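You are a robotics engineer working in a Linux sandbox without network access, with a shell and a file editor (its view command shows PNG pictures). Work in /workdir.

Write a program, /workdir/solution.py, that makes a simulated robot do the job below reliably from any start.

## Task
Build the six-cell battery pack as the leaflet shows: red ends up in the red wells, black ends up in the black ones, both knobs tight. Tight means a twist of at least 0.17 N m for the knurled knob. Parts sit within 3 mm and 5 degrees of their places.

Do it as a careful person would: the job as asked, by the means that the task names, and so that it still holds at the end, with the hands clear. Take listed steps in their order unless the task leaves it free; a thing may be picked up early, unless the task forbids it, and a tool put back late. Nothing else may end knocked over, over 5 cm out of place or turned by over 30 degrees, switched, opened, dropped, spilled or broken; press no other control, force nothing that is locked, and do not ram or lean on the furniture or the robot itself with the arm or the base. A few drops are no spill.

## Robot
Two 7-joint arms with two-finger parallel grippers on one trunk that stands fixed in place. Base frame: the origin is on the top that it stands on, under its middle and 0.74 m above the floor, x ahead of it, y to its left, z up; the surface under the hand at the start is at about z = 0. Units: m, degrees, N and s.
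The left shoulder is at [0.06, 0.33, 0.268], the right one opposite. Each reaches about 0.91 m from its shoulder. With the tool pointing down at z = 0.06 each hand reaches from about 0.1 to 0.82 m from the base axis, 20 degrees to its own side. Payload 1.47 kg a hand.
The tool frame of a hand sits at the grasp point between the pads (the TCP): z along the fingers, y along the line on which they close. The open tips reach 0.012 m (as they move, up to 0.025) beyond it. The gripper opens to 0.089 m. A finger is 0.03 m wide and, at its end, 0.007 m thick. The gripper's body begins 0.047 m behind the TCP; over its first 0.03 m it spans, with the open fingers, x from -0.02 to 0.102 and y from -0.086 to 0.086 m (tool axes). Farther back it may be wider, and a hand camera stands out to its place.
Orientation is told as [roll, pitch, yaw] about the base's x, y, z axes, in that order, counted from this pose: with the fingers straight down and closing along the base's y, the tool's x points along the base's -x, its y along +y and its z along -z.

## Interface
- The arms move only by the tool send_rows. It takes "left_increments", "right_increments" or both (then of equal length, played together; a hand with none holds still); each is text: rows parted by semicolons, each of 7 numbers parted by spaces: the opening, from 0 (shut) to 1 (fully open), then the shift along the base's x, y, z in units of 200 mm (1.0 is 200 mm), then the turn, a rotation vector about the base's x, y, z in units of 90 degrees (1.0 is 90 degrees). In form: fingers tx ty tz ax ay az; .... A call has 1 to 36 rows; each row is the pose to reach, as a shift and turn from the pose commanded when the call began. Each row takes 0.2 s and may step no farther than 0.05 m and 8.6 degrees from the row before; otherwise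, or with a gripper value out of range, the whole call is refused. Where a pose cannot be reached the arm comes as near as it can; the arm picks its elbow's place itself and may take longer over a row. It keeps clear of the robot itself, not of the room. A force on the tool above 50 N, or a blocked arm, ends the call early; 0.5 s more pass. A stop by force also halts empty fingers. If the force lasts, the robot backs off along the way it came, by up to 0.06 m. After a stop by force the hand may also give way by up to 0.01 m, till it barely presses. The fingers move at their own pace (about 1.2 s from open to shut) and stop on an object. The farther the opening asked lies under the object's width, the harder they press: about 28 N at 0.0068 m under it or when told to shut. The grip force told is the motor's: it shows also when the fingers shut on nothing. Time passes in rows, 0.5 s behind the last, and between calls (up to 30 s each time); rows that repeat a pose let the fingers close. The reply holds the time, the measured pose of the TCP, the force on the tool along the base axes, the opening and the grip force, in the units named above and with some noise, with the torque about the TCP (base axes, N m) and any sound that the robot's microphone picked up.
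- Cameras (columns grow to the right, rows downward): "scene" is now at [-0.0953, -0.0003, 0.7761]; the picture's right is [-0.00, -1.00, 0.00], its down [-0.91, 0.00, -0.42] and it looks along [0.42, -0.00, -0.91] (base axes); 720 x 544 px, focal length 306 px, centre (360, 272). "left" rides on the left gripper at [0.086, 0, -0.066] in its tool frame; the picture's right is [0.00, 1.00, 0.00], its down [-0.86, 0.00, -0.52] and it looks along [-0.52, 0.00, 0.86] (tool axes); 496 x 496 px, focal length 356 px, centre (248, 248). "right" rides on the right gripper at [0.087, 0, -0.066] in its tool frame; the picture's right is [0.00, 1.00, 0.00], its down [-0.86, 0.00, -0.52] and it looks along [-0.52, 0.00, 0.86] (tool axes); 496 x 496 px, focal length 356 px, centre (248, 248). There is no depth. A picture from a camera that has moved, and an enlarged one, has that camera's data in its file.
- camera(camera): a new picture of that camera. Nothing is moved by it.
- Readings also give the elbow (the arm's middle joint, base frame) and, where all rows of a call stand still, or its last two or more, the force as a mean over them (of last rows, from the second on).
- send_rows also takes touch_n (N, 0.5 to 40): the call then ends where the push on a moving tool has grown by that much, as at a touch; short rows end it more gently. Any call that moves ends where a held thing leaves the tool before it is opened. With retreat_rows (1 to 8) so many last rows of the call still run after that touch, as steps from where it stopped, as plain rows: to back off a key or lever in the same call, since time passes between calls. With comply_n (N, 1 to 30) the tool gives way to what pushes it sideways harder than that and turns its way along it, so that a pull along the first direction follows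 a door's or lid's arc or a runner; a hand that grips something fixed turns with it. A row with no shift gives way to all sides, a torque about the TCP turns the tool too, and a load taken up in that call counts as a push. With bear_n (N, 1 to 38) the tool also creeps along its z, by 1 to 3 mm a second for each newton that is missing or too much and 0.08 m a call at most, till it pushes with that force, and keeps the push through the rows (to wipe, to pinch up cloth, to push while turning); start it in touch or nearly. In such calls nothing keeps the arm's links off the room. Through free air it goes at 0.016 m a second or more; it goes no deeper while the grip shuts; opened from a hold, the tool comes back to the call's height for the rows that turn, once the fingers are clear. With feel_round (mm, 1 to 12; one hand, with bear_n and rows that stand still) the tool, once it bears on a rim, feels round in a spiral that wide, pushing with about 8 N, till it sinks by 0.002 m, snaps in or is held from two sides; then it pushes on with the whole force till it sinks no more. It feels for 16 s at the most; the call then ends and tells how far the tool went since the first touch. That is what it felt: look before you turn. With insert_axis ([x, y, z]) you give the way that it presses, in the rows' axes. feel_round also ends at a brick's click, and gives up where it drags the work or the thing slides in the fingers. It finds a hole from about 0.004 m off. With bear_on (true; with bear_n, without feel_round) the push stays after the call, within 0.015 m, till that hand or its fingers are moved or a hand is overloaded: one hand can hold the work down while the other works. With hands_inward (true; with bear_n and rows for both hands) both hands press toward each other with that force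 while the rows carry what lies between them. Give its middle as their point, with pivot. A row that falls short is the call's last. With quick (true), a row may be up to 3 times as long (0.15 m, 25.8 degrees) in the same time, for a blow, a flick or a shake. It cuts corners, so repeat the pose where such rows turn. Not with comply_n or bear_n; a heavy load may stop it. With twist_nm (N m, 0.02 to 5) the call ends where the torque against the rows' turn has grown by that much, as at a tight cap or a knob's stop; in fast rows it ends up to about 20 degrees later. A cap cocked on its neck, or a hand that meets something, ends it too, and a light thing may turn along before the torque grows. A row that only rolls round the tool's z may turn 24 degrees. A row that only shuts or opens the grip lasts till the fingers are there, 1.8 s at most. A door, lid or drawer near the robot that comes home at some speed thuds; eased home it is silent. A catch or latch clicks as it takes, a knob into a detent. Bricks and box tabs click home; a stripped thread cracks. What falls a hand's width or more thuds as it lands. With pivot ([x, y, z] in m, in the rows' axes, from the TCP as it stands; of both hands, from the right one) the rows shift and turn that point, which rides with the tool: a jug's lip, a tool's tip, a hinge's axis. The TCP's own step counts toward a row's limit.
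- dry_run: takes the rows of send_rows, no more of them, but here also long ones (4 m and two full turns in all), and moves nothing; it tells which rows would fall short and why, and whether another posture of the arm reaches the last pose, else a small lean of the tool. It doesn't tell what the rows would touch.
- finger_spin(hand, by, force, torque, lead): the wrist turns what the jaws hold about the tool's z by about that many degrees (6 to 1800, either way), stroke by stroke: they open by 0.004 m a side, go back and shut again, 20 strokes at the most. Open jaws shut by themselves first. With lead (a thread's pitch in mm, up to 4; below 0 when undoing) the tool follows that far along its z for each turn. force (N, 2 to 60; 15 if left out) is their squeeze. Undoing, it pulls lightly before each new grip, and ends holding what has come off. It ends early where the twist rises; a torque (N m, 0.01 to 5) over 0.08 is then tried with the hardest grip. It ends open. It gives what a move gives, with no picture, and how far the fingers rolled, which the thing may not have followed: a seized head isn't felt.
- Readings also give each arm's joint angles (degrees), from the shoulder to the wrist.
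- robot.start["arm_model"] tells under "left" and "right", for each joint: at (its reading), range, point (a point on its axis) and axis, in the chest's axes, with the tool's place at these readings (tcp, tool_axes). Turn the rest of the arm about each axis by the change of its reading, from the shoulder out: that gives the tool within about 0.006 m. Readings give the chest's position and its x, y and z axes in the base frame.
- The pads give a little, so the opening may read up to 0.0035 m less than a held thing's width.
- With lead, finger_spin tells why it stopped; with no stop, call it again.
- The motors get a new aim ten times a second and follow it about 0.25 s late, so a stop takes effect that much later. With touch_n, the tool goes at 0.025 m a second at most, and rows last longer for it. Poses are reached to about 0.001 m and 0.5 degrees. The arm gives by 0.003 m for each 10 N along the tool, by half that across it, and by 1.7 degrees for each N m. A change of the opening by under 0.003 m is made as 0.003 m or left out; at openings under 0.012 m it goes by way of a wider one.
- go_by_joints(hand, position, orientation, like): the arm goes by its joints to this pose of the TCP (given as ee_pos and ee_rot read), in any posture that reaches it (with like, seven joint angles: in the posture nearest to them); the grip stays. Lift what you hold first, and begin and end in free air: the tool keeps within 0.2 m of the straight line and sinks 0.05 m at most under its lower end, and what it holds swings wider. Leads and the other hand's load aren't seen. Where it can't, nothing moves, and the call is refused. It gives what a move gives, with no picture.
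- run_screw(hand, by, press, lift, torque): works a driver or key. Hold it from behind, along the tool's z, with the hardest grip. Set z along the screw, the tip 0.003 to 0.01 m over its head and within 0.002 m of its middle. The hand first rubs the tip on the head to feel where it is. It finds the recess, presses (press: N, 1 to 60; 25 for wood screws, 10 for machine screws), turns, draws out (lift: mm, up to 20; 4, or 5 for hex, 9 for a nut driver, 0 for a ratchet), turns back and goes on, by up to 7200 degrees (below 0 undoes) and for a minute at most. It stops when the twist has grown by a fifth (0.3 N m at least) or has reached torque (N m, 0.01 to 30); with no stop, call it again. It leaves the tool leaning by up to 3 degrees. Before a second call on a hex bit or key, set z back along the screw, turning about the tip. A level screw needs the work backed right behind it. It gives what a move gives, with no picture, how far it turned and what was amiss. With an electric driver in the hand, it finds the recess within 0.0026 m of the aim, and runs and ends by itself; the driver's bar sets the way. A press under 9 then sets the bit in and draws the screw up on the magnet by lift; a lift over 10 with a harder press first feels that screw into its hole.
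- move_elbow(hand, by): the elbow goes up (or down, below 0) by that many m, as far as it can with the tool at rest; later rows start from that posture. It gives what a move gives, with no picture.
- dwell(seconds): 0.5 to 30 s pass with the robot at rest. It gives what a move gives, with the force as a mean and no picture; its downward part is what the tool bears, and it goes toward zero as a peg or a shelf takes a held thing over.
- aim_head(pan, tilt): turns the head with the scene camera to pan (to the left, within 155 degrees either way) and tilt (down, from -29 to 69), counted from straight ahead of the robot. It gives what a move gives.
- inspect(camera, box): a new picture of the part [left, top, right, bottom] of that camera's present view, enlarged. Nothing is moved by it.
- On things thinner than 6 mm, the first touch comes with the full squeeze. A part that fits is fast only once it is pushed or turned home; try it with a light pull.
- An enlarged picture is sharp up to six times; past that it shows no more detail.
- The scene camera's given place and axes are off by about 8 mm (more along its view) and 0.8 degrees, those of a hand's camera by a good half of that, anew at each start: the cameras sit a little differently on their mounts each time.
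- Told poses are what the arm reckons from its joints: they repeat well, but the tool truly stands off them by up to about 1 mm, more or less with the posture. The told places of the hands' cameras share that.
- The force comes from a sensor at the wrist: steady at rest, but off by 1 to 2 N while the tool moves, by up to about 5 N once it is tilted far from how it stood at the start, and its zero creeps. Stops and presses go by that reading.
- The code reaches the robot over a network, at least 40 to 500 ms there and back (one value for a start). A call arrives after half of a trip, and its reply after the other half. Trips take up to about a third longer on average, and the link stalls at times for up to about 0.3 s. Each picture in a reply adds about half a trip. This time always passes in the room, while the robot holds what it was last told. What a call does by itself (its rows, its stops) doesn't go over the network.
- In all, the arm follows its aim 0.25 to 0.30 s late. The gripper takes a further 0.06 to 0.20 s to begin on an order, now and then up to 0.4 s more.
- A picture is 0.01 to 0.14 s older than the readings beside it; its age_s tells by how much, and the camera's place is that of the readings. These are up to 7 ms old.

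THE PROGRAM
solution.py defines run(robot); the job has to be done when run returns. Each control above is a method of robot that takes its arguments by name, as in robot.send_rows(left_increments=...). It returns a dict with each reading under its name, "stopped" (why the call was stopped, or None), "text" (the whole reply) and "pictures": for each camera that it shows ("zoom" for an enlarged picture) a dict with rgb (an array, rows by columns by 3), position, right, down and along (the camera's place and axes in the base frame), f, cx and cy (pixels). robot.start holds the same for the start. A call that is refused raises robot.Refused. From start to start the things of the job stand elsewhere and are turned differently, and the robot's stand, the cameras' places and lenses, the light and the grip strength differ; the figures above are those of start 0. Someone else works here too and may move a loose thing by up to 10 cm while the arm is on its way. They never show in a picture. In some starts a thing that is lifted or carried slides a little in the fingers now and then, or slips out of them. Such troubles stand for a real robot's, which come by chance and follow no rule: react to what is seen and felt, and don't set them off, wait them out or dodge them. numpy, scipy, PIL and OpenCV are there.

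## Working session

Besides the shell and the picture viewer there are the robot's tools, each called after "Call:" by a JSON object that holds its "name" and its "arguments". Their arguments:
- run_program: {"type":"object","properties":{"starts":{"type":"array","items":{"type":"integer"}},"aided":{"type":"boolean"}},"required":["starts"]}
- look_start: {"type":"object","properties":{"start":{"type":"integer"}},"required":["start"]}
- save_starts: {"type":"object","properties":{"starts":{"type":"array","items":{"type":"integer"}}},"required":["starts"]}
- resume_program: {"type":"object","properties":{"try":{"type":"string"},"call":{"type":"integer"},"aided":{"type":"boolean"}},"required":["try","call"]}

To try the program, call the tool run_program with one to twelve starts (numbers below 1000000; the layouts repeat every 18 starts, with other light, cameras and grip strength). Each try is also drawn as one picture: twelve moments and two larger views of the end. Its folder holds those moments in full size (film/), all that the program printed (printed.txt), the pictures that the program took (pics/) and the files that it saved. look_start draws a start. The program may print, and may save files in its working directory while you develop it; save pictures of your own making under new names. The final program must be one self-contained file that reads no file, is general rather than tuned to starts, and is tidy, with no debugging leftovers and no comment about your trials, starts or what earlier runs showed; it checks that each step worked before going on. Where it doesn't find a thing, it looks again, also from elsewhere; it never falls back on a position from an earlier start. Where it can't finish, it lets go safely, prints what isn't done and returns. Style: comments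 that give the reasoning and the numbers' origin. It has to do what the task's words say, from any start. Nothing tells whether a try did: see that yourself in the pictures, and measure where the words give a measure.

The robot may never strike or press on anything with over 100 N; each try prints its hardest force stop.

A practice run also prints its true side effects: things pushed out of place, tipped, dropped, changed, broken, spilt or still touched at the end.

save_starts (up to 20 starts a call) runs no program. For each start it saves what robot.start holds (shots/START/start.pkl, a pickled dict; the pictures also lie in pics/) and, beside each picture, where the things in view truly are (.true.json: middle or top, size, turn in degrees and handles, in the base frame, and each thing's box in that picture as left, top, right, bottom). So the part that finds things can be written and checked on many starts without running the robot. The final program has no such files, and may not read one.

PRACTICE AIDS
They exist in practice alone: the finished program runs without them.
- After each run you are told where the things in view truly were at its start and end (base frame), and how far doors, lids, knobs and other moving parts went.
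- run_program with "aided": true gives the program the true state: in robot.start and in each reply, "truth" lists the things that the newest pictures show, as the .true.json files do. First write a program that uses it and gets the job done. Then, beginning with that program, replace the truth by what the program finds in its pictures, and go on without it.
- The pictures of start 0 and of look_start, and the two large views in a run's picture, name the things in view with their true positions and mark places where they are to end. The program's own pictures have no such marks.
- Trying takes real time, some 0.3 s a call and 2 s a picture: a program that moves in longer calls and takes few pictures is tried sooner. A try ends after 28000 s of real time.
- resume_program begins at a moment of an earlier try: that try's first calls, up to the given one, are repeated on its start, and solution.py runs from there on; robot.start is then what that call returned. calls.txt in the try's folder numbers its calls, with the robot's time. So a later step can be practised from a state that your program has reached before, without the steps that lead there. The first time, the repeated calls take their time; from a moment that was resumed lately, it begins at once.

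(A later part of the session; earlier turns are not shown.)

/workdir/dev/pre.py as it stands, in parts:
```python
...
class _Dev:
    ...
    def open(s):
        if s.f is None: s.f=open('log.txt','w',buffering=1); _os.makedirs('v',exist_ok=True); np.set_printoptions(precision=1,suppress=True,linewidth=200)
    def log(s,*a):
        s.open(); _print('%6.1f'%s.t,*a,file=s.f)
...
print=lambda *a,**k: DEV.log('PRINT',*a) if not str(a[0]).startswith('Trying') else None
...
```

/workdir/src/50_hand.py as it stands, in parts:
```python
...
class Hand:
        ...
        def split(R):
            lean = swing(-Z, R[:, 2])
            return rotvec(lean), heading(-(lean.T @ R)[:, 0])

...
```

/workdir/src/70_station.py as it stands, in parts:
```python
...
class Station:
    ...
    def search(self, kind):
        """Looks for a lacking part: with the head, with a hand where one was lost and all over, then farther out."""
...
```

```bash
cd /workdir; ls runs | tr '\n' ' ' | tail -c 1500; echo; sed -n 1,400p runs/025_start72/log.txt | grep -nE "\.(16[0-9]|17[0-9]|18[0-9]) " | cut -c1-200; for r in runs/03[0-3]_*; do echo == $r; grep -E "go_by_joints|TROUBLE" $r/log.txt | sed -E 's/\{[^}]*\}//' | cut -c1-160 | head -24; done
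```

```text
3 021_start45 021_start57 021_start61 021_start64 021_start65 021_start66 021_start67 021_start81 022_start0 023_start45 023_start64 023_start65 023_start68 023_start69 023_start70 023_start71 023_start72 023_start73 023_start74 023_start76 023_start81 024_start0 025_start72 025_start74 025_start76 025_start77 025_start78 025_start79 025_start80 025_start82 025_start83 025_start84 025_start85 025_start86 026_start72 027_start72 028_start72 029_start72 030_start72 031_start72 032_start72 033_start72 034_start76 035_start76 036_start86 037_start87 037_start88 037_start89 037_start90 037_start91 037_start92 037_start93 037_start94 037_start95 037_start96 037_start97 037_start98 038_start0 039_start100 039_start101 039_start102 039_start103 039_start104 039_start105 039_start106 039_start107 039_start108 039_start109 039_start110 039_start99 040_start100 040_start111 040_start112 040_start113 040_start114 040_start115 040_start116 040_start117 040_start118 040_start119 040_start120 040_start121 041_start100 041_start122 041_start123 041_start124 041_start125 041_start126 041_start127 041_start128 041_start129 041_start130 041_start131 041_start132 042_start133 042_start134 042_start135 042_start136 042_start137 042_start138 042_start139 042_start140 042_start141 042_start142 042_start143 042_start144 043_start137 044_start137 045_start145 045_start146 045_start147 045_start148 045_start149 045_start150 045_start151 045_start152 045_start153 045_start154 045_start155 045_start156 
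188: 280.0     .160 l send_rows x12  (277.5 701.2 294.3|y43.6 t179.9) op 88.7 g 0 F [-0.1  0.1 -0.4] M [-2. -2. -1.] q [ -6 -15 -48 116 -11  74  -7] e0.56 
189: 281.0     .161 l send_rows x2  (279.4 729.9 300.4|y45.0 t179.8) op 88.7 g 0 F [ 0.3  0.1 -0.1] M [-2.  4.  0.] q [ -6  -8 -53 110  -6  75 -11] e0.56 
190: 282.9     .162 l go_by_joints x1 {'hand': 'left', 'position': [0.27986799520528016, 0.729923973599041, 0.3], 'orientation': [0.0, 0.0, -135.0], 'like': [-61.172185355811486, -4.423944052590449, 0
192: 286.0     .165 l send_rows x12  (262.6 524.0 236.9|y-38.1 t171.1) op 27.2 g 0 F [0.2 0.  0.4] M [ 0.  3. -1.] q [-40 -40  -9 150   3  69 -86] e0.53 
193: 288.9     .166 l send_rows x12  (323.7 239.9 180.4|y-111.7 t163.4) op 27.2 g 0 F [0.  0.1 0.3] M [-1.  2. -2.] q [   4  -53   12  170   22   49 -111] e0.49 
194: 293.6     .167 l send_rows x12  (145.3 89.8 125.7|y-177.9 t155.4) op 27.2 g 0 F [ 0.5 -0.1  0.8] M [ 5. 10. -3.] q [121 -74 -47 178 -72  72 -54] e0.38 
195: 297.0     .168 l send_rows x4 {'touch_n': 5} (145.3 89.8 59.8|y-177.4 t155.2) op 27.2 g 0 F [0.4 0.4 0.3] M [-4.  6. -4.] q [124 -59 -66 180 -95  60 -42] e0.44 
196: 297.0     .169 view left
198: 299.6     .170 l send_rows x10 {'touch_n': 3.5} (145.2 82.3 34.3|y-177.5 t155.2) op 27.2 g 0 F [0.3 0.4 0.7] M [-3.  7. -3.] q [ 133  -52  -76  177 -104   57  -33] e0.46 
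199: 301.2     .171 l send_rows x3  (145.2 82.3 34.2|y-177.5 t155.2) op 21.2 g 28 F [0.1 0.4 0.7] M [-3.  7. -3.] q [ 133  -52  -76  177 -104   57  -33] e0.46 
200: 302.8     .172 l send_rows x5  (145.6 89.5 59.5|y-177.5 t155.2) op 21.2 g 28 F [ 0.3  0.1 -0.2] M [ 1.  6. -2.] q [124 -58 -66 180 -94  60 -42] e0.44 
201: 302.8     .173 view left
203: 304.4     .174 l move_elbow x1 {'hand': 'left', 'by': 0.3} (145.0 89.7 59.8|y-177.6 t155.2) op 21.2 g 28 F [ 0.3  0.6 -0.1] M [-6.  5. -4.] q [ 87 -32 -24 181 -77  23 -45] e0.54  left hand out of
204: 308.1     .175 l send_rows x12  (246.8 -51.8 128.7|y-148.8 t136.8) op 21.2 g 28 F [-0.4  1.3  0.2] M [-3. -5.  5.] q [ 133  -58  -95  153 -101   18  -20] e0.42 
205: 309.8     .176 l move_elbow x1 {'hand': 'left', 'by': 0.3} (247.0 -51.5 129.1|y-148.8 t136.9) op 21.2 g 28 F [0.1 0.6 0.1] M [ 3.  0. -1.] q [ 143  -30 -101  142 -132   -7   26] e0.52  left hand 
206: 311.9     .177 l send_rows x8  (336.9 -176.3 127.6|y-104.9 t110.2) op 21.2 g 28 F [-0.5  1.2  0. ] M [ 8. -5. 12.] q [ 172  -67 -126  105 -124  -26   41] e0.35 
207: 313.0     .178 l move_elbow x1 {'hand': 'left', 'by': 0.3} (336.7 -176.5 127.6|y-105.1 t110.3) op 21.2 g 28 F [-0.4  1.4  0.4] M [ 9. -5. 12.] q [ 175  -64 -131  107 -114  -30   32] e0.37  left h
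208: 316.4     .179 l send_rows x4 {'touch_n': 5} (338.2 -176.8 64.2|y-105.5 t110.3) op 21.2 g 28 F [-0.7  1.1  0.1] M [ 6. -5. 13.] q [ 176  -74 -133  103 -115  -28   25] e0.31  the left wrist leant 
209: 316.4     .180 view left
211: 317.5     .181 l send_rows x2  (340.1 -176.8 64.0|y-106.4 t110.1) op 21.2 g 28 F [-0.7  0.9 -0.2] M [ 4. -5. 12.] q [ 176  -74 -133  103 -115  -28   24] e0.31  the left wrist leant on something, 
212: 318.4     .182 l send_rows x2  (343.1 -177.8 64.3|y-106.3 t110.0) op 21.2 g 28 F [-0.7  1.2  0.4] M [ 9. -7. 13.] q [ 175  -75 -132  103 -114  -27   24] e0.31  the left wrist leant on something, 
213: 319.4     .183 l send_rows x2  (334.3 -178.0 63.2|y-106.1 t109.8) op 21.2 g 28 F [0.  1.1 0.7] M [11. -6.  7.] q [ 174  -76 -131  105 -114  -25   22] e0.31  the left wrist leant on something, up 
214: 320.3     .184 l send_rows x22 {'touch_n': 2.5} (333.4 -177.5 64.2|y-106.1 t109.5) op 21.2 g 28 F [-0.6  0.9  0.3] M [11. -6. 11.] q [ 174  -76 -131  105 -114  -26   22] e0.31 stopped in row 2 (l
216: 321.2     .185 l move_elbow x1 {'hand': 'left', 'by': 0.3} (332.9 -177.4 64.0|y-106.0 t109.5) op 21.2 g 28 F [-0.5  1.1  0.1] M [ 7. -5. 11.] q [ 175  -74 -132  106 -111  -27   20] e0.31  left ha
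217: 323.6     .186 l send_rows x9  (332.6 -177.6 220.3|y-106.1 t109.6) op 21.2 g 28 F [-1.1  1.1  0.5] M [12. -9. 18.] q [ 174  -50 -127  108 -114  -34   46] e0.43  hardest press of base, trunk or ar
218: 324.6     .187 l move_elbow x1 {'hand': 'left', 'by': 0.3} (332.6 -177.6 220.1|y-106.2 t109.6) op 21.2 g 28 F [-0.8  0.9  0.1] M [ 7. -6. 14.] q [ 175  -48 -129  108 -112  -35   44] e0.44  left h
219: 327.5     .188 l send_rows x12  (333.6 -177.1 220.7|y167.3 t109.8) op 21.2 g 28 F [-0.7  0.9 -0.2] M [ 3. -5. 13.] q [ 168  -60 -113  102 -143  -26  -13] e0.40  hardest press of base, trunk or ar
220: 328.8     .189 l move_elbow x1 {'hand': 'left', 'by': 0.3} (334.3 -177.1 220.1|y167.5 t109.8) op 21.2 g 28 F [-1.2  1.   0. ] M [ 5. -8. 20.] q [ 174  -49 -128  107 -115  -34  -35] e0.43  left ha
== runs/030_start72
 349.2     .1 l go_by_joints x1  (427.7 418.1 447.7|y22.7 t159.5) op 21.2 g 28 F [ 0.4  0.5 -0.1] M [-5.  7. -3.] q [  76   -2  -93   79 -172  -83 -176] e0.56  
 350.6     .2 l go_by_joints x1  (549.5 459.1 484.3|y31.6 t131.2) op 21.2 g 27 F [0.1 1.  0.1] M [-11.   8. -11.] q [  74   -3  -91   79 -173  -53 -176] e0.56  
 351.9     .3 l go_by_joints x1  (634.3 499.1 578.6|y63.7 t101.8) op 21.2 g 28 F [0.2 1.1 0.6] M [-10.  16. -17.] q [  74   -3  -91   79 -172  -23 -176] e0.56  
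 353.3     .4 l go_by_joints x1  (657.7 532.1 707.6|y159.4 t72.3) op 21.2 g 28 F [-7.3  1.4 -0.7] M [ -2.  29. -23.] q [  72   -2  -90   79 -174    6 -174] e0.5
 354.6     .5 l go_by_joints x1  (618.1 538.2 835.5|y-177.8 t42.4) op 21.2 g 28 F [-1.1  2.3  0.7] M [ 18.  21. -27.] q [  60   20  -98   78 -169   34 -149] e0.
 355.9     .6 l go_by_joints x1  (547.6 470.7 927.5|y-174.2 t14.6) op 21.2 g 28 F [-1.2  2.1  0.5] M [29. 18. -9.] q [  60   19  -98   77 -169   64 -149] e0.55 
 356.9     .7 l go_by_joints x1  (513.3 441.8 946.7|y-174.8 t8.9) op 21.2 g 28 F [-1.2  2.2  0.8] M [35. 17. -2.] q [  60   21  -99   77 -168   74 -148] e0.54  
 358.4     .8 l go_by_joints x1  (452.8 535.7 935.9|y178.2 t19.9) op 21.2 g 28 F [-1.9  2.2 -0.2] M [25. 22. -4.] q [  58   24 -101   77 -134   72 -146] e0.54  
 359.8     .9 l go_by_joints x1  (414.4 617.1 874.1|y177.8 t48.6) op 21.2 g 28 F [-1.6  1.1 -0.8] M [ 10.  13. -12.] q [  57   26 -102   76 -102   70 -146] e0.5
 361.1     .10 l go_by_joints x1  (411.4 667.8 780.2|y-173.2 t76.2) op 21.2 g 28 F [-1.1  0.6 -0.9] M [  2.   1. -12.] q [  57   26 -102   77  -72   70 -146] e0
 362.4     .11 l go_by_joints x1  (442.7 677.8 678.7|y-147.4 t102.9) op 21.2 g 28 F [-0.7  0.3 -1.3] M [  5.  -4. -10.] q [  57   25 -101   76  -44   71 -145] e
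 363.7     .12 l go_by_joints x1  (502.5 642.6 594.7|y-117.1 t127.3) op 21.2 g 27 F [ 0.2 -0.1 -1.1] M [ 3. -3.  2.] q [  58   23 -100   76  -17   72 -143] e0.5
 364.8     .13 l go_by_joints x1  (539.8 605.6 564.2|y-107.4 t138.2) op 21.2 g 28 F [ 0.2  0.3 -0.8] M [-6.  0.  1.] q [  59   21  -98   76   -3   72 -141] e0.5
 366.1     .14 l go_by_joints x1  (539.8 605.8 563.9|y-70.0 t138.4) op 21.2 g 28 F [ 0.  -0.1 -0.5] M [-3. -2.  0.] q [  59   19  -96   76   -6   73 -110] e0.55
 367.5     .15 l go_by_joints x1  (539.7 605.6 563.8|y-41.8 t138.6) op 21.2 g 27 F [ 0.1  0.  -0.6] M [-3. -1.  1.] q [ 59  18 -96  76  -8  73 -79] e0.55  harde
 368.9     .16 l go_by_joints x1  (539.8 605.5 563.8|y-18.6 t138.7) op 21.2 g 28 F [ 0.3  0.1 -0.6] M [-3.  1.  2.] q [ 59  16 -94  75  -9  73 -49] e0.55  harde
 370.2     .17 l go_by_joints x1  (539.9 605.1 563.9|y4.9 t138.5) op 21.2 g 28 F [ 0.4  0.1 -0.8] M [-2.  2.  4.] q [ 60  16 -94  76 -10  73 -18] e0.55  hardest
 371.6     .18 l go_by_joints x1  (518.7 687.8 501.7|y13.8 t144.1) op 21.2 g 28 F [ 0.6  0.4 -1. ] M [-5.  6.  5.] q [ 30  16 -72  76 -10  73 -18] e0.55  hardes
 372.9     .19 l go_by_joints x1  (473.7 766.5 444.7|y22.2 t150.5) op 21.2 g 27 F [ 0.2 -0.2 -1.5] M [5. 1. 1.] q [  1  16 -48  76 -10  73 -18] e0.54  hardest p
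 374.4     .20 l go_by_joints x1  (408.8 832.8 404.3|y30.8 t156.7) op 21.2 g 28 F [ 0.5 -0.2 -1. ] M [2. 6. 3.] q [-30  16 -24  76 -10  73 -18] e0.54  hardest p
 375.8     .21 l go_by_joints x1  (328.6 884.0 386.7|y39.8 t161.8) op 21.2 g 28 F [ 0.  -0.2 -0.9] M [2. 0. 0.] q [-58  16  -3  76  -9  73 -18] e0.54  hardest p
 377.2     .22 l go_by_joints x1  (280.1 729.3 299.3|y45.0 t179.9) op 21.2 g 28 F [-0.2  0.3 -1.1] M [-7. -2.  0.] q [-58  -4  -4 110   0  74 -16] e0.56  hardes
== runs/031_start72
 348.8     .1 l go_by_joints x1  (364.0 401.6 332.2|y20.4 t161.8) op 21.2 g 28 F [ 0.3 -0.1 -0.1] M [ 3.  4. -2.] q [  79  -11  -96  101 -174  -83 -175] e0.55  
 349.7     .2 l go_by_joints x1  (392.1 406.5 371.2|y21.9 t168.0) op 21.2 g 27 F [ 0.  -0.2 -0.7] M [-1.  0.  0.] q [  81   -6  -97   92 -174  -84 -175] e0.56  
 350.6     .3 l go_by_joints x1  (415.8 402.5 412.5|y21.6 t166.8) op 21.2 g 28 F [ 0.2  0.2 -0.6] M [-4.  2. -1.] q [  78    0  -94   85 -174  -83 -174] e0.56  
 352.6     .4 l go_by_joints x1  (357.3 537.5 414.4|y44.7 t166.8) op 21.2 g 28 F [ 0.  -0.1 -0.8] M [ 0. -3.  1.] q [  56    0  -94   85 -174  -84 -175] e0.56  
 355.9     .5 l go_by_joints x1  (252.1 636.3 414.9|y68.0 t166.1) op 21.2 g 28 F [ 0.7 -0.2 -0.8] M [2. 9. 2.] q [ 114    1 -176   86 -174  -83 -175] e0.56  har
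 360.6     .6 l go_by_joints x1  (116.8 686.7 415.5|y91.4 t166.4) op 21.2 g 28 F [ 0.5 -0.1 -0.7] M [1. 5. 1.] q [  92    1 -176   85 -174  -83 -174] e0.56  har
 364.0     .7 l go_by_joints x1  (279.9 875.1 603.4|y152.4 t98.0) op 21.2 g 28 F [ 0.   0.6 -0.4] M [-8. -3. -6.] q [  79    1 -165   86 -115  -31 -123] e0.56  
 364.0 T go_by_joints was refused: it found no way there; nothing moved
== runs/032_start72
 321.4     .3 l go_by_joints x1  (279.7 729.9 300.2|y45.0 t179.5) op 88.7 g 0 F [0.2 0.1 0.1] M [-2.  2. -1.] q [-56  -5  -5 110   0  74 -16] e0.56 
== runs/033_start72
 350.0     .1 l go_by_joints x1  (437.1 371.5 445.8|y17.9 t160.2) op 21.2 g 28 F [ 0.3 -0.1 -0.5] M [-2.  3.  0.] q [  79   11  -94   78 -174  -83 -175] e0.56  
 352.2     .2 l go_by_joints x1  (427.5 456.9 424.3|y30.4 t163.5) op 21.2 g 27 F [ 0.3 -0.1 -0.7] M [0. 4. 1.] q [  48   10  -75   78 -175  -83 -174] e0.55  har
 353.5     .3 l go_by_joints x1  (394.0 541.3 406.3|y43.3 t166.4) op 21.2 g 28 F [ 0.3  0.1 -0.4] M [-2.  2.  0.] q [  18   10  -57   79 -176  -83 -173] e0.55  
 354.8     .4 l go_by_joints x1  (338.2 617.2 392.2|y56.4 t168.9) op 21.2 g 28 F [ 0.5  0.  -0.7] M [-2.  5.  1.] q [  -9   10  -43   79 -175  -83 -174] e0.55  
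 356.2     .5 l go_by_joints x1  (267.4 674.3 381.9|y69.0 t170.7) op 21.2 g 28 F [ 0.   0.1 -0.5] M [-3. -1.  0.] q [ -38   10  -25   79 -175  -83 -174] e0.55  
 357.5     .6 l go_by_joints x1  (184.7 713.0 377.7|y81.7 t170.7) op 21.2 g 28 F [ 0.1  0.  -0.6] M [-1.  1.  1.] q [ -66   10  -10   79 -174  -83 -175] e0.55  
 358.5     .7 l go_by_joints x1  (154.2 721.1 378.5|y85.8 t169.9) op 21.2 g 28 F [ 0.3  0.4 -0.8] M [-7.  4.  0.] q [ -80   10    0   79 -174  -83 -175] e0.55  
 359.9     .8 l go_by_joints x1  (176.5 852.3 392.9|y90.7 t141.5) op 21.2 g 28 F [ 0.  -0.2 -0.8] M [ 2. -3.  0.] q [ -78   10   -2   79 -174  -53 -175] e0.55  
 361.2     .9 l go_by_joints x1  (188.9 959.5 470.4|y105.8 t111.7) op 21.2 g 27 F [ 0.2  0.3 -0.6] M [-6. -2.  0.] q [ -77   10   -4   79 -173  -23 -176] e0.55 
 362.6     .10 l go_by_joints x1  (184.7 1015.2 592.2|y-152.9 t82.0) op 21.2 g 28 F [-0.6  0.8 -0.4] M [ -5.  -2. -10.] q [ -74   10   -6   79 -174    7 -174] e
 363.9     .11 l go_by_joints x1  (171.2 1003.3 725.2|y-115.0 t52.0) op 21.2 g 28 F [-1.1  1.4  0. ] M [  1.   7. -17.] q [ -72   10   -9   79 -174   37 -174] e
 365.2     .12 l go_by_joints x1  (149.9 926.8 833.7|y-107.8 t22.5) op 21.2 g 28 F [-2.1  2.1  0.4] M [ 22.  24. -10.] q [ -70   10  -11   79 -174   66 -174] e0
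 366.6     .13 l go_by_joints x1  (55.2 941.6 800.7|y-118.0 t40.2) op 21.2 g 28 F [-1.5  1.7 -0.6] M [17. 14.  1.] q [ -71    9  -10   79 -144   66 -174] e0.55 
 367.9     .14 l go_by_joints x1  (-9.5 953.3 724.2|y-123.0 t66.5) op 21.2 g 28 F [-1.4  1.4 -1. ] M [9. 9. 6.] q [ -72    9   -9   79 -114   66 -174] e0.55  ha
 369.3     .15 l go_by_joints x1  (-26.1 958.4 625.3|y-122.1 t93.9) op 21.2 g 28 F [-1.4  0.  -1.2] M [  3.   3. -12.] q [ -73    9   -8   79  -84   67 -174] e0
 370.7     .16 l go_by_joints x1  (8.8 955.5 528.4|y-115.4 t121.0) op 21.2 g 28 F [-0.8  0.  -1.4] M [ 4.  1. -6.] q [ -74    9   -6   79  -54   67 -174] e0.55 
 372.2     .17 l go_by_joints x1  (87.0 943.7 461.8|y-104.0 t145.3) op 21.2 g 28 F [ 0.  -0.1 -1.2] M [4. 1. 0.] q [ -76    9   -3   79  -25   67 -174] e0.55  h
 373.5     .18 l go_by_joints x1  (169.0 929.1 442.8|y-93.3 t155.6) op 21.2 g 28 F [ 0.7  0.2 -0.3] M [-5.  7.  3.] q [ -78    9   -1   79    0   67 -173] e0.55
 374.9     .19 l go_by_joints x1  (169.9 928.5 443.3|y-61.6 t155.8) op 21.2 g 28 F [ 0.4 -0.2 -1.1] M [4. 5. 3.] q [ -76    9   -4   79    0   68 -144] e0.55  h
 376.2     .20 l go_by_joints x1  (170.3 928.3 444.3|y-32.2 t155.9) op 21.2 g 28 F [ 0.2 -0.3 -1.1] M [5. 1. 1.] q [ -74    9   -6   78    0   68 -114] e0.55  h
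 377.7     .21 l go_by_joints x1  (170.6 927.8 443.9|y-4.4 t156.1) op 21.2 g 28 F [ 0.2 -0.2 -1. ] M [3. 1. 1.] q [-72   9  -9  78   1  68 -84] e0.55  hardest p
 379.1     .22 l go_by_joints x1  (170.5 926.9 444.9|y23.6 t156.1) op 21.2 g 28 F [-0.3  0.3 -0.9] M [-4. -6. -3.] q [-69   9 -11  78   1  69 -54] e0.55  hardes
 380.4     .23 l go_by_joints x1  (171.2 926.3 446.7|y53.8 t156.1) op 21.2 g 28 F [ 0.3 -0.4 -0.9] M [5. 2. 2.] q [-67  10 -14  78   1  69 -24] e0.55  hardest p
 381.8     .24 l go_by_joints x1  (280.6 728.6 300.0|y45.0 t179.9) op 21.2 g 28 F [ 0.   0.3 -0.4] M [-5. -1.  0.] q [-55  -4  -6 110   0  75 -16] e0.56  hardes
```

```bash
cd /workdir; cat src/55_world.py | sed -n 1,140p; cat dev/x_resume2.py; cat dev/mk_resume2.py; cat dev/x_calib.py
```

```text
# ---------------------------------------------------------------- what stands where

class Part:
    def __init__(self, kind, T, score=1.0):
        self.kind, self.pose, self.score = kind, T, score

    @property
    def middle(self):
        return self.pose[:3, 3]

    @property
    def tilt(self):
        return angle(self.pose[:3, 2], Z)

    def solid(self):
        return Solid(self.pose, self.kind.half, self.kind.round)


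class Solid:
    """A box, or a cylinder about its z axis, to keep clear of."""

    def __init__(self, T, half, round_=False):
        self.back, self.half, self.round = inv(T), np.asarray(half, float), round_

    def distance(self, points):
        q = np.abs(apply(self.back, points))
        if self.round:
            q = np.stack([np.hypot(q[..., 0], q[..., 1]), q[..., 2]], -1) - self.half[1:]
        else:
            q = q - self.half
        return np.linalg.norm(np.maximum(q, 0), axis=-1) + np.minimum(q.max(-1), 0)


def solid(T, low, high, round_=False):
    """The solid between two corners, given in mm in the axes of T."""
    low, high = np.array(low) * MM, np.array(high) * MM
    return Solid(T @ pose(None, (low + high) / 2), np.abs(high - low) / 2, round_)


def pillar(T, at, radius, low, high):
    return solid(T, (at[0] - radius, at[1] - radius, low), (at[0] + radius, at[1] + radius, high), True)


def feet(shoulders, margin):
    """The arms' feet and their shoulders' housings, with a margin in mm."""
    return [pillar(np.eye(4), at / MM, radius + margin, low, high)
            for at in shoulders for radius, low, high in ((63, 0, 205), (98, 205, 335))]


def skin(low, high, step):
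    """Points on the faces of a box, in mm."""
    axes = [np.linspace(a, b, int(np.ceil(abs(b - a) / step)) + 1) for a, b in zip(low, high)]
    p = np.stack(np.meshgrid(*axes, indexing="ij"), -1).reshape(-1, 3)
    return p[((p == low) | (p == high)).any(1)]


def gripper_boxes(opening):
    """The gripper as boxes (mm, tool axes), each with the spacing of its test points."""
    tip, gap = tip_reach(opening) / MM, opening / 2 / MM
    boxes = [((-20, -54, -100), (20, 54, -47), 16), ((-30, -54, -150), (30, 54, -100), 20),
             ((-40, -40, -230), (40, 40, -150), 30), ((-56, -16, -117), (-28, 16, -81), 14),  # the box on its back
             ((72, -13, -97), (103, 13, -62), 14), ((30, -5, -124), (75, 5, -86), 16)]  # the camera and its bracket
    for s in (-1, 1):
        boxes += [((-12.5, s * gap, tip - 3), (12.5, s * (gap + 7), tip), 3.6),
                  ((-15.8, s * gap, tip - 17), (15.8, s * (gap + 7), tip - 2.5), 4),
                  ((-15.8, s * gap, tip - 40), (15.8, s * (gap + 7), tip - 21), 8),
                  ((-7.6, s * (gap + 7), tip - 40), (7.6, s * (gap + 14), tip - 7), 8),
                  ((-14, s * (gap + 2), tip - 55), (14, s * (gap + 24), tip - 40), 14),
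                  ((-12, s * (gap + 14), tip - 85), (12, s * (gap + 42), tip - 55), 16)]
    return boxes


class Cloud:
    """Test points on a body, and how much room each wants: more where they lie far apart."""

    def __init__(self, points, wants=0.0):
        self.points, self.wants = points, np.broadcast_to(wants, len(points))
        clump = np.unique(np.floor(points / 0.04), axis=0, return_inverse=True)[1].ravel()
        self.clumps = [(points[clump == k], self.wants[clump == k]) for k in range(clump.max() + 1)]
        self.middles = np.array([p.mean(0) for p, _ in self.clumps])
        self.radii = np.array([(np.linalg.norm(p - p.mean(0), axis=1) + w).max() for p, w in self.clumps])

    def room(self, poses, solids, enough=12 * MM):
        """For each pose, the least room between the body and the solids, up to `enough`."""
        poses = np.asarray(poses).reshape(-1, 4, 4)
        room = np.full(len(poses), enough)
        turns, places = np.swapaxes(poses[:, :3, :3], 1, 2), poses[:, None, :3, 3]
        # Clumps of points are tested as balls first; only those near a solid are tested point by point.
        balls = self.middles @ turns + places
        for thing in solids:
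            near = thing.distance(balls) - self.radii < room[:, None]
            for k in np.flatnonzero(near.any(0)):
                who, (points, wants) = np.flatnonzero(near[:, k] & (room > 0)), self.clumps[k]
                if len(who):
                    gaps = thing.distance(points @ turns[who] + places[who]) - wants
                    room[who] = np.minimum(room[who], gaps.min(1))
        return room


@functools.lru_cache(maxsize=64)
def gripper(*openings):
    """The space that the gripper takes at any of these openings."""
    boxes = {box for opening in openings for box in gripper_boxes(opening)}
    sets = [(skin(low, high, step), 0.3 * step if step > 8 else 0) for low, high, step in sorted(boxes)]
    return Cloud(np.vstack([p for p, _ in sets]) * MM, np.concatenate([np.full(len(p), r) for p, r in sets]) * MM)


@functools.lru_cache(maxsize=None)
def bulk(kind):
    """The space that a part takes."""
    points = skin(-kind.half / MM, kind.half / MM, 6) * MM
    if kind.round:
        across = np.linalg.norm(points[:, :2], axis=1, keepdims=True)
        points[:, :2] *= np.minimum(1, kind.half[0] / np.maximum(across, 1e-9))
    return Cloud(points)


class World:
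    """The kit's board and carrier, the loose parts, and those that are built in."""

    def __init__(self, board, shoulders):
        self.board = board    # the kit's axes, as they lie on the board
        self.carrier = board  # the carrier has a little play between its stops
        self.shoulders = shoulders
        self.feet = feet(shoulders, 17)  # the robot itself keeps its hands up to 17 mm off them
        self.mast = solid(np.eye(4), (-105, -55, 0), (70, 55, 700))  # it carries the head
        self.leaflets = 158 * MM  # at the nearest, they stand 8 mm behind the board
        self.loose, self.built = [], []
        self.staged = []  # where parts were set down since the last one was built in
        self.missing = {kind: [] for kind in KINDS}  # places where a part fell, or was not found at a close look

    def without(self, part, daring=False):
        """The world as it is without the part; if daring, also without the margins that are mostly not needed."""
        world = copy.copy(self)
        world.loose, world.built = ([p for p in parts if p is not part] for parts in (self.loose, self.built))
        if daring:  # the leaflets mostly stand 25 mm farther back than they may, and have gaps between them
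            world.leaflets, world.feet = self.leaflets + 25 * MM, feet(self.shoulders, 2)
        return world

    def solids(self):
S={'mount': {'left': [[0.9999547704089751, 0.005770545075295419, -0.007560287419562414, 0.0002017733259732183], [-0.0057843747995633635, 0.9999816346889508, -0.0018086716096642242, -0.001086805525688902], [0.007549711551482355, 0.0018523213402141952, 0.9999697849240956, 0.004748240088939241], [0.0, 0.0, 0.0, 1.0]], 'right': [[0.9999717717475743, -0.005744385572125188, 0.0048433193592107215, -0.0005482395220480199], [0.005733561996836958, 0.9999810414269112, 0.0022456744152475933, -0.0013778361912433878], [-0.004856127556497295, -0.00221784155196682, 0.9999857495004643, 0.002477763681546041], [0.0, 0.0, 0.0, 1.0]], 'scene': [[0.9999665935434825, 0.005009595480764815, -0.006458773115953464, -0.010613956999259697], [-0.0049391213611192746, 0.9999285960090565, 0.010881542332621704, -0.002766041077550463], [0.006512824059069553, -0.010849278154586958, 0.9999199349379428, -0.007197365033640879], [0.0, 0.0, 0.0, 1.0]]}, 'white': {'left': [0.02396458014845848, -0.14249879121780396], 'right': [0.0462094321846962, -0.19785451889038086], 'scene': [0.036601077765226364, -0.1931433528661728]}, 'bias': {'left': [0.0, 0.0, 0.0005143027305872933], 'right': [0.0006576191304099588, 0.001559659066822712, -0.0006510278907903705]}, 'board': [[0.0011952246723673787, 0.9999992857187362, 0.0, 0.32042880768425014], [-0.9999992857187362, 0.0011952246723673787, 0.0, 0.02064564049568452], [0.0, 0.0, 1.0, 0.038], [0.0, 0.0, 0.0, 1.0]], 'carrier': [[0.0011952246723673787, 0.9999992857187362, 0.0, 0.32042880768425014], [-0.9999992857187362, 0.0011952246723673787, 0.0, 0.02064564049568452], [0.0, 0.0, 1.0, 0.038], [0.0, 0.0, 0.0, 1.0]], 'red': [True, False, False, True,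 True, False]}
UPTO=12
_init=Job.__init__
def _init2(self,robot):
    robot.start['pictures']={s:robot.camera(camera=s)['pictures'][s] for s in('left','right')}
    _init(self,robot)
def _build(self):
    w=self.world=World(np.array(S['board']),[h.chain.shoulder for h in self.hands]); w.carrier=np.array(S['carrier'])
    for h in self.hands:
        h.mount,h.white,h.asked,h.bias=np.array(S['mount'][h.side]),np.array(S['white'][h.side]),h.opening,np.array(S['bias'][h.side]); h.offset[:3]+=h.bias
    self.head_mount,self.head_white,self.red_wells=np.array(S['mount']['scene']),np.array(S['white']['scene']),S['red']
    self.head_look(); self.steps=self.leaflet()
    for s in [s for st in self.steps for s in st][:UPTO]:
        p=Part(s.kind,w.carrier@s.pose); w.loose.append(p); self.accept(p,[s])
    for step in [st for st in self.steps if any(s.part is None for s in st)]: self.do_step(step)
    for seat in self.steps[-1]: retry(self.tighten,seat.part)
    self.tight=True
Job.__init__=_init2; Job.build=_build
import sys
S=open(sys.argv[1]).read(); upto=sys.argv[2]
open('/workdir/dev/x_resume2.py','w').write('S='+S+'\nUPTO='+upto+'''
_init=Job.__init__
def _init2(self,robot):
    robot.start['pictures']={s:robot.camera(camera=s)['pictures'][s] for s in('left','right')}
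    _init(self,robot)
def _build(self):
    w=self.world=World(np.array(S['board']),[h.chain.shoulder for h in self.hands]); w.carrier=np.array(S['carrier'])
    for h in self.hands:
        h.mount,h.white,h.asked,h.bias=np.array(S['mount'][h.side]),np.array(S['white'][h.side]),h.opening,np.array(S['bias'][h.side]); h.offset[:3]+=h.bias
    self.head_mount,self.head_white,self.red_wells=np.array(S['mount']['scene']),np.array(S['white']['scene']),S['red']
    self.head_look(); self.steps=self.leaflet()
    for s in [s for st in self.steps for s in st][:UPTO]:
        p=Part(s.kind,w.carrier@s.pose); w.loose.append(p); self.accept(p,[s])
    for step in [st for st in self.steps if any(s.part is None for s in st)]: self.do_step(step)
    for seat in self.steps[-1]: retry(self.tighten,seat.part)
    self.tight=True
Job.__init__=_init2; Job.build=_build
''')
def _step(self,step):
    S=dict(mount={h.side:h.mount.tolist() for h in self.hands},white={h.side:np.array(h.white).tolist() for h in self.hands},bias={h.side:h.bias.tolist() for h in self.hands},board=self.world.board.tolist(),carrier=self.world.carrier.tolist(),red=[bool(x) for x in self.red_wells])
    S['mount']['scene']=self.head_mount.tolist(); S['white']['scene']=np.array(self.head_white).tolist()
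    open('S.txt','w').write(repr(S)); raise SystemExit
Job.do_step=_step
```

```bash
cd /workdir; cp -r src /tmp/src_bak12; cat dev/plan.py | head -60; sed -n 140,200p src/55_world.py; grep -n "FOREARM\|^CAMERA" src/*.py; cat src/00*.py 2>/dev/null | head -60; ls src
```

```text
from util import *
class R:
    Refused=Exception
def setup(r):
    V=[loadview(r,n) for n in viewlist(r)]; w=V[-1].world; w.loose=[]
    W={cam:white_of([v for v in V if v.cam==cam][-1 if cam=='scene' else 1],w.carrier) for cam in('scene','left','right')}
    for v in V: v.white=W[v.cam]
    for v in [v for v in V if v.cam=='scene'][-2:]: spot(v,w,0.44)
    L=[l.split() for l in open(f'runs/{r}/log.txt') if 'LOOK' in l]
    for a,b in zip(L,L[1:]):
        if a[3:]!=b[3:]: continue
        c=np.array(a[4:7],float); kind=KIND[a[3]]; vs=[[v for v in V if v.n==int(x[2])][0] for x in(a,b)]
        old=min(w.all(kind),key=lambda p:np.linalg.norm(p.middle-c)); old=old if np.linalg.norm(old.middle-c)<0.02 else None
        p=identify(kind,[Sighting(v,w,old) for v in vs],c,0.02,w,old)
        if old: w.loose.remove(old)
        w.loose.append(p); p.exact=True
    rb=R(); rb.start=pickle.load(open('shots/%d/start.pkl'%(int(r.split('start')[1])%18),'rb'))
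    return w,[Hand(rb,s,dict(rb.start)) for s in('left','right')]
def desc(g,p):
    T=p.pose@g.tool; Q=g.target@g.tool
    ln=lambda T:'%+d/%+d'%(np.degrees(np.arcsin(T[2,0])),np.degrees(np.arcsin(T[2,1])))
    return '%s c%.1f w%d gap%d lean%s yaw%d -> (%d %d t%d) lean%s yaw%d'%(g.hand.side[0],g.cost,g.width/MM,(g.opening-g.width)/2/MM+.5,ln(T),heading(T[:3,0]),*g.target[:2,3]/MM,angle(g.target[:3,2],Z),ln(Q),heading(Q[:3,0]))
if __name__=='__main__':
  S={CELL:Seat('c',CELL,WELLS[0],13,22),GRID:Seat('g',GRID,(0,0),44,39),BRIDGE:Seat('b',BRIDGE,(0,0),55.5,2),COVER:Seat('v',COVER,(0,0),67,14),KNOB:Seat('k',KNOB,POSTS[0],78.5,4)}
  for r in sys.argv[1:]:
    w,hands=setup(r); print(r)
    for kind in (CELL,GRID,BRIDGE,COVER,KNOB):
        for p in w.all(kind):
            if not hasattr(p,'exact'): continue
            seat=Seat('c',CELL,WELLS[1],14,21,True) if kind is CELL and p.tilt>170 else S[kind]
            t=time.process_time(); g=straight_in(p,seat,hands,w); tag='direct'
            if not g: g=list(itertools.islice(by_way_of_board(p,seat,hands,w),1)); tag='STAGE'
            if tag=='STAGE' or 5<p.tilt<170 or len(sys.argv)<3: print('  ',kind.name,DEV.P(p.pose),tag,desc(g[0],p) if g else 'NONE','%.1fs'%(time.process_time()-t))
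        w.loose=[p for p in w.loose if p.kind is not kind]
def state(r,n=None,t=None):
    ns=viewlist(r)
    if t is not None: n=[k for k in ns if loadview(r,k).__dict__ and pickle.load(open(f'/workdir/runs/{r}/v/{k}.pkl','rb'))['t']>=t][0]
    v=loadview(r,[k for k in ns if k>=n][0]); rb=R(); rb.start=pickle.load(open('/workdir/shots/%d/start.pkl'%(int(r.split('start')[1])%18),'rb'))
    return v.world,[Hand(rb,s,dict(rb.start)) for s in('left','right')]
    def solids(self):
        """What a hand has to keep clear of: the table first, then the board, then the rest."""
        B, C = self.board, self.carrier
        out = [solid(np.eye(4), (-2000, -2000, -500), (2000, 2000, 0)),
               solid(B, (-310, -90, -60), (310, 150, -26)), solid(B, (-310, 142, -60), (310, 150, -4)),
               solid(C, (-56, -27, -60), (56, 27, 0)), solid(C, (-69, -8, -60), (-56, 8, -12)),
               solid(C, (-61, -32, -60), (61, 32, -18)), solid(B, (115, -34, -60), (185, -6, -18)),  # the cover's block
               # Leaflets stand in a row behind the boards, 0.265 m high and leaning back by 28 degrees.
               solid(B @ pose(turn(X, -27), (0, self.leaflets, -DECK)), (-900, 0, -100), (900, 300, 305)),
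               self.mast, *self.feet]
        out += [pillar(B, at, 14.3, -60, -14) for at in RINGS] + [pillar(B, at, 4, -60, -20) for at in PINS]
        for at in np.array(POSTS) / MM:
            out += [pillar(C, at, 4.5, 0, 37), pillar(C, at, 3, 0, 76)]
        return out + [part.solid() for part in self.loose + self.built]

    def blockers(self, but, near):
        """What may hide a part at that place from a camera."""
        out = [(piece, self.board, 0.5 * MM) for piece in RING_SHAPE]
        out += [(piece, self.board, -1.5 * MM) for piece in BOARD_SHAPE]
        if but is not CARRIER:
            out += [(piece, self.carrier, 0) for piece in CARRIER]
        out += [(piece, part.pose, 0) for part in self.loose + self.built if part is not but
                for piece in part.kind.shape]
        return [(piece, at, grow) for piece, at, grow in out if piece.planes is not None
                and np.linalg.norm((apply(at, piece.middle) - near)[:2]) < piece.radius + 0.11]

    def hidden(self, part, tools):
        """For each of these tool poses, the share of the part that other things hide from the hand's camera."""
        half, eyes = part.kind.half, (tools @ CAMERA)[:, :3, 3]
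        marks = apply(part.pose, np.vstack([0.7 * block(-half, half), np.diag(half), -np.diag(half)]))
        hidden = np.zeros((len(marks), len(eyes)), bool)
        for piece, at, grow in self.blockers(part, part.middle):
            back = inv(at)
            hidden |= [piece.hides(mark, apply(back, eyes), grow) for mark in apply(back, marks)]
        return hidden.mean(0)

    def all(self, kind):
        return [part for part in self.loose + self.built if part.kind is kind]

    def floor(self, point):
        """The height of the board or the table under a point."""
        x, y, _ = apply(inv(self.board), point)
        return BOARD if abs(x) < 0.31 and -0.09 < y < 0.15 else 0.0

    def within(self, point, span):
        """Whether the point lies between the robot and the leaflets, within `span` to either side."""
        x, y, _ = apply(inv(self.board), point)
        return abs(x) < span and y < 0.175 and point[0] > (0.085 if abs(point[1]) < 0.055 else 0.02)

    def is_new(self, part, span):
        """Whether the part lies within that span, and not where another of its kind is known to be."""
        return self.within(part.middle, span) and all(other.solid().distance(part.middle) > 3 * MM
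                                                      for other in self.all(part.kind))

    def over_pack(self, point, margin=0.0):
        x, y, _ = apply(inv(self.carrier), point)
        return bool(abs(x) < 0.06 + margin and abs(y) < 0.032 + margin)

    def on_stud(self, part):
        """Whether the part is a knob that sits upright on one of the studs, or just touches its tip."""
        x, y, z = apply(inv(self.carrier), part.middle)
src/40_shapes.py:13:CAMERA = pose(turn(Y, -31.15) @ np.array([[0, -1, 0], [1, 0, 0], [0, 0, 1.0]]), (86.5 * MM, 0, -66.1 * MM))
src/40_shapes.py:15:FOREARM = 58 * MM  # the radius kept free round the forearm and the wrist
src/50_hand.py:215:        gap = np.min([thing.distance(arm).min(1) for thing in things], 0) - FOREARM
10_geom.py
20_chain.py
30_vision.py
40_shapes.py
45_calib.py
50_hand.py
55_world.py
60_find.py
65_plan.py
70_station.py
75_handle.py
80_job.py
```

```bash
cd /workdir; python3 - <<'E'
import re,glob
out=[]
for f in sorted(glob.glob('runs/*/log.txt')):
    worst={}
    for l in open(f):
        m=re.search(r' ([lr]) (\w+) x\d+ .*?\(([-\d.]+) ([-\d.]+) ([-\d.]+)\|.* q \[([^\]]*)\]',l)
        if not m: continue
        q=[float(x) for x in m.group(6).split()]
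        if len(q)!=7: continue
        if m.group(2)!='go_by_joints' and (q[5]<0 or abs(q[2])>120):
            worst[m.group(1)]=(q,m.group(3,4,5))
    for s,(q,p) in worst.items(): out.append((f.split('/')[1],s,q,p))
for o in out[-40:]: print(o)
import pickle; pickle.dump(out,open('/tmp/wound.pkl','wb'))
print(len(out))
E
ls shots | head -30
```

```text
('037_start92', 'l', [-175.0, 23.0, 128.0, 120.0, -18.0, 76.0, -4.0], ('285.4', '671.7', '287.1'))
('037_start96', 'l', [-175.0, 44.0, 141.0, 141.0, -35.0, 69.0, 31.0], ('304.1', '588.0', '267.3'))
('037_start97', 'r', [-175.0, 39.0, 146.0, 140.0, -12.0, 81.0, -8.0], ('297.5', '-477.6', '254.4'))
('037_start97', 'l', [-173.0, 38.0, 134.0, 130.0, -27.0, 80.0, 9.0], ('275.5', '611.9', '279.6'))
('037_start98', 'l', [-174.0, 43.0, 143.0, 140.0, -25.0, 78.0, -28.0], ('290.3', '540.2', '264.5'))
('039_start101', 'l', [-174.0, 28.0, 129.0, 124.0, -26.0, 72.0, 12.0], ('290.9', '673.7', '285.6'))
('039_start101', 'r', [-175.0, 47.0, 145.0, 142.0, -26.0, 82.0, 19.0], ('267.3', '-526.6', '261.9'))
('039_start102', 'l', [86.0, 5.0, -149.0, 110.0, 3.0, 74.0, -19.0], ('279.1', '730.8', '300.5'))
('039_start103', 'r', [-172.0, 35.0, 132.0, 129.0, -26.0, 78.0, -11.0], ('288.2', '-616.7', '276.0'))
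('039_start103', 'l', [-174.0, 30.0, 131.0, 126.0, -24.0, 76.0, -4.0], ('284.4', '643.3', '281.2'))
('039_start104', 'l', [-173.0, 26.0, 126.0, 121.0, -21.0, 76.0, -4.0], ('279.4', '673.3', '287.3'))
('039_start107', 'l', [-175.0, 40.0, 140.0, 139.0, -26.0, 75.0, -13.0], ('290.9', '560.5', '250.3'))
('039_start109', 'r', [-175.0, 36.0, 149.0, 140.0, -18.0, 73.0, 34.0], ('328.4', '-505.1', '252.1'))
('039_start99', 'r', [45.0, -8.0, 9.0, 160.0, 74.0, -16.0, -62.0], ('389.9', '-110.5', '124.8'))
('040_start100', 'l', [-170.0, 38.0, 145.0, 140.0, -22.0, 74.0, 38.0], ('328.1', '507.7', '253.4'))
('040_start100', 'r', [-174.0, 17.0, 123.0, 115.0, -14.0, 76.0, -1.0], ('286.4', '-701.2', '294.3'))
('040_start114', 'r', [-174.0, 36.0, 134.0, 130.0, -26.0, 79.0, 3.0], ('275.6', '-614.5', '279.8'))
('040_start115', 'r', [-172.0, 42.0, 147.0, 141.0, -17.0, 81.0, -3.0], ('298.5', '-477.4', '253.0'))
('040_start115', 'l', [-175.0, 36.0, 135.0, 130.0, -25.0, 79.0, 6.0], ('276.3', '612.9', '279.5'))
('040_start118', 'r', [-175.0, 35.0, 149.0, 144.0, -32.0, 68.0, -10.0], ('324.6', '-539.9', '234.7'))
('040_start118', 'l', [-175.0, 26.0, 128.0, 122.0, -21.0, 76.0, -15.0], ('283.3', '665.2', '286.8'))
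('040_start119', 'r', [-173.0, 36.0, 149.0, 143.0, -32.0, 79.0, 1.0], ('287.7', '-532.1', '231.9'))
('041_start100', 'l', [-174.0, 31.0, 134.0, 129.0, -23.0, 74.0, 13.0], ('301.0', '618.0', '270.4'))
('041_start125', 'r', [-171.0, 27.0, 125.0, 120.0, -22.0, 77.0, 0.0], ('281.9', '-672.6', '289.8'))
('041_start125', 'l', [-174.0, 41.0, 139.0, 139.0, -26.0, 75.0, -13.0], ('291.3', '560.2', '250.9'))
('041_start126', 'r', [-172.0, 40.0, 147.0, 142.0, -22.0, 75.0, 28.0], ('318.3', '-499.3', '253.9'))
('041_start126', 'l', [-172.0, 27.0, 126.0, 121.0, -23.0, 77.0, -3.0], ('279.3', '672.7', '286.9'))
('041_start129', 'l', [-175.0, 37.0, 134.0, 130.0, -26.0, 78.0, -4.0], ('277.0', '612.5', '278.0'))
('041_start132', 'r', [-174.0, 37.0, 134.0, 130.0, -26.0, 79.0, 3.0], ('275.9', '-614.6', '279.9'))
('044_start137', 'r', [-169.0, 36.0, 147.0, 136.0, -20.0, 76.0, 8.0], ('345.9', '-500.6', '272.5'))
('045_start145', 'r', [-169.0, 47.0, 147.0, 146.0, -24.0, 78.0, 40.0], ('299.8', '-475.9', '247.4'))
('045_start147', 'l', [-172.0, 27.0, 125.0, 121.0, -22.0, 77.0, -4.0], ('279.2', '673.8', '287.5'))
('045_start150', 'l', [-171.0, 44.0, 151.0, 146.0, -31.0, 75.0, 4.0], ('312.9', '500.6', '251.3'))
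('045_start151', 'r', [-83.0, -26.0, 160.0, 115.0, 143.0, 24.0, -143.0], ('189.1', '295.1', '126.4'))
('045_start151', 'l', [-173.0, 37.0, 134.0, 130.0, -27.0, 79.0, 8.0], ('276.0', '612.7', '279.1'))
('045_start152', 'l', [-172.0, 40.0, 137.0, 134.0, -27.0, 79.0, -18.0], ('289.0', '579.4', '272.2'))
('045_start155', 'l', [-174.0, 42.0, 140.0, 140.0, -35.0, 70.0, 34.0], ('303.8', '590.9', '266.8'))
('045_start155', 'r', [-171.0, 36.0, 146.0, 139.0, -20.0, 73.0, 26.0], ('334.1', '-508.0', '252.8'))
('045_start156', 'l', [-172.0, 26.0, 126.0, 121.0, -20.0, 75.0, -8.0], ('287.2', '673.4', '288.7'))
('045_start156', 'r', [-172.0, 44.0, 142.0, 141.0, -26.0, 78.0, -7.0], ('292.5', '-528.3', '257.6'))
119
0
1
10
11
12
13
14
15
16
17
2
3
4
5
6
7
8
9
```

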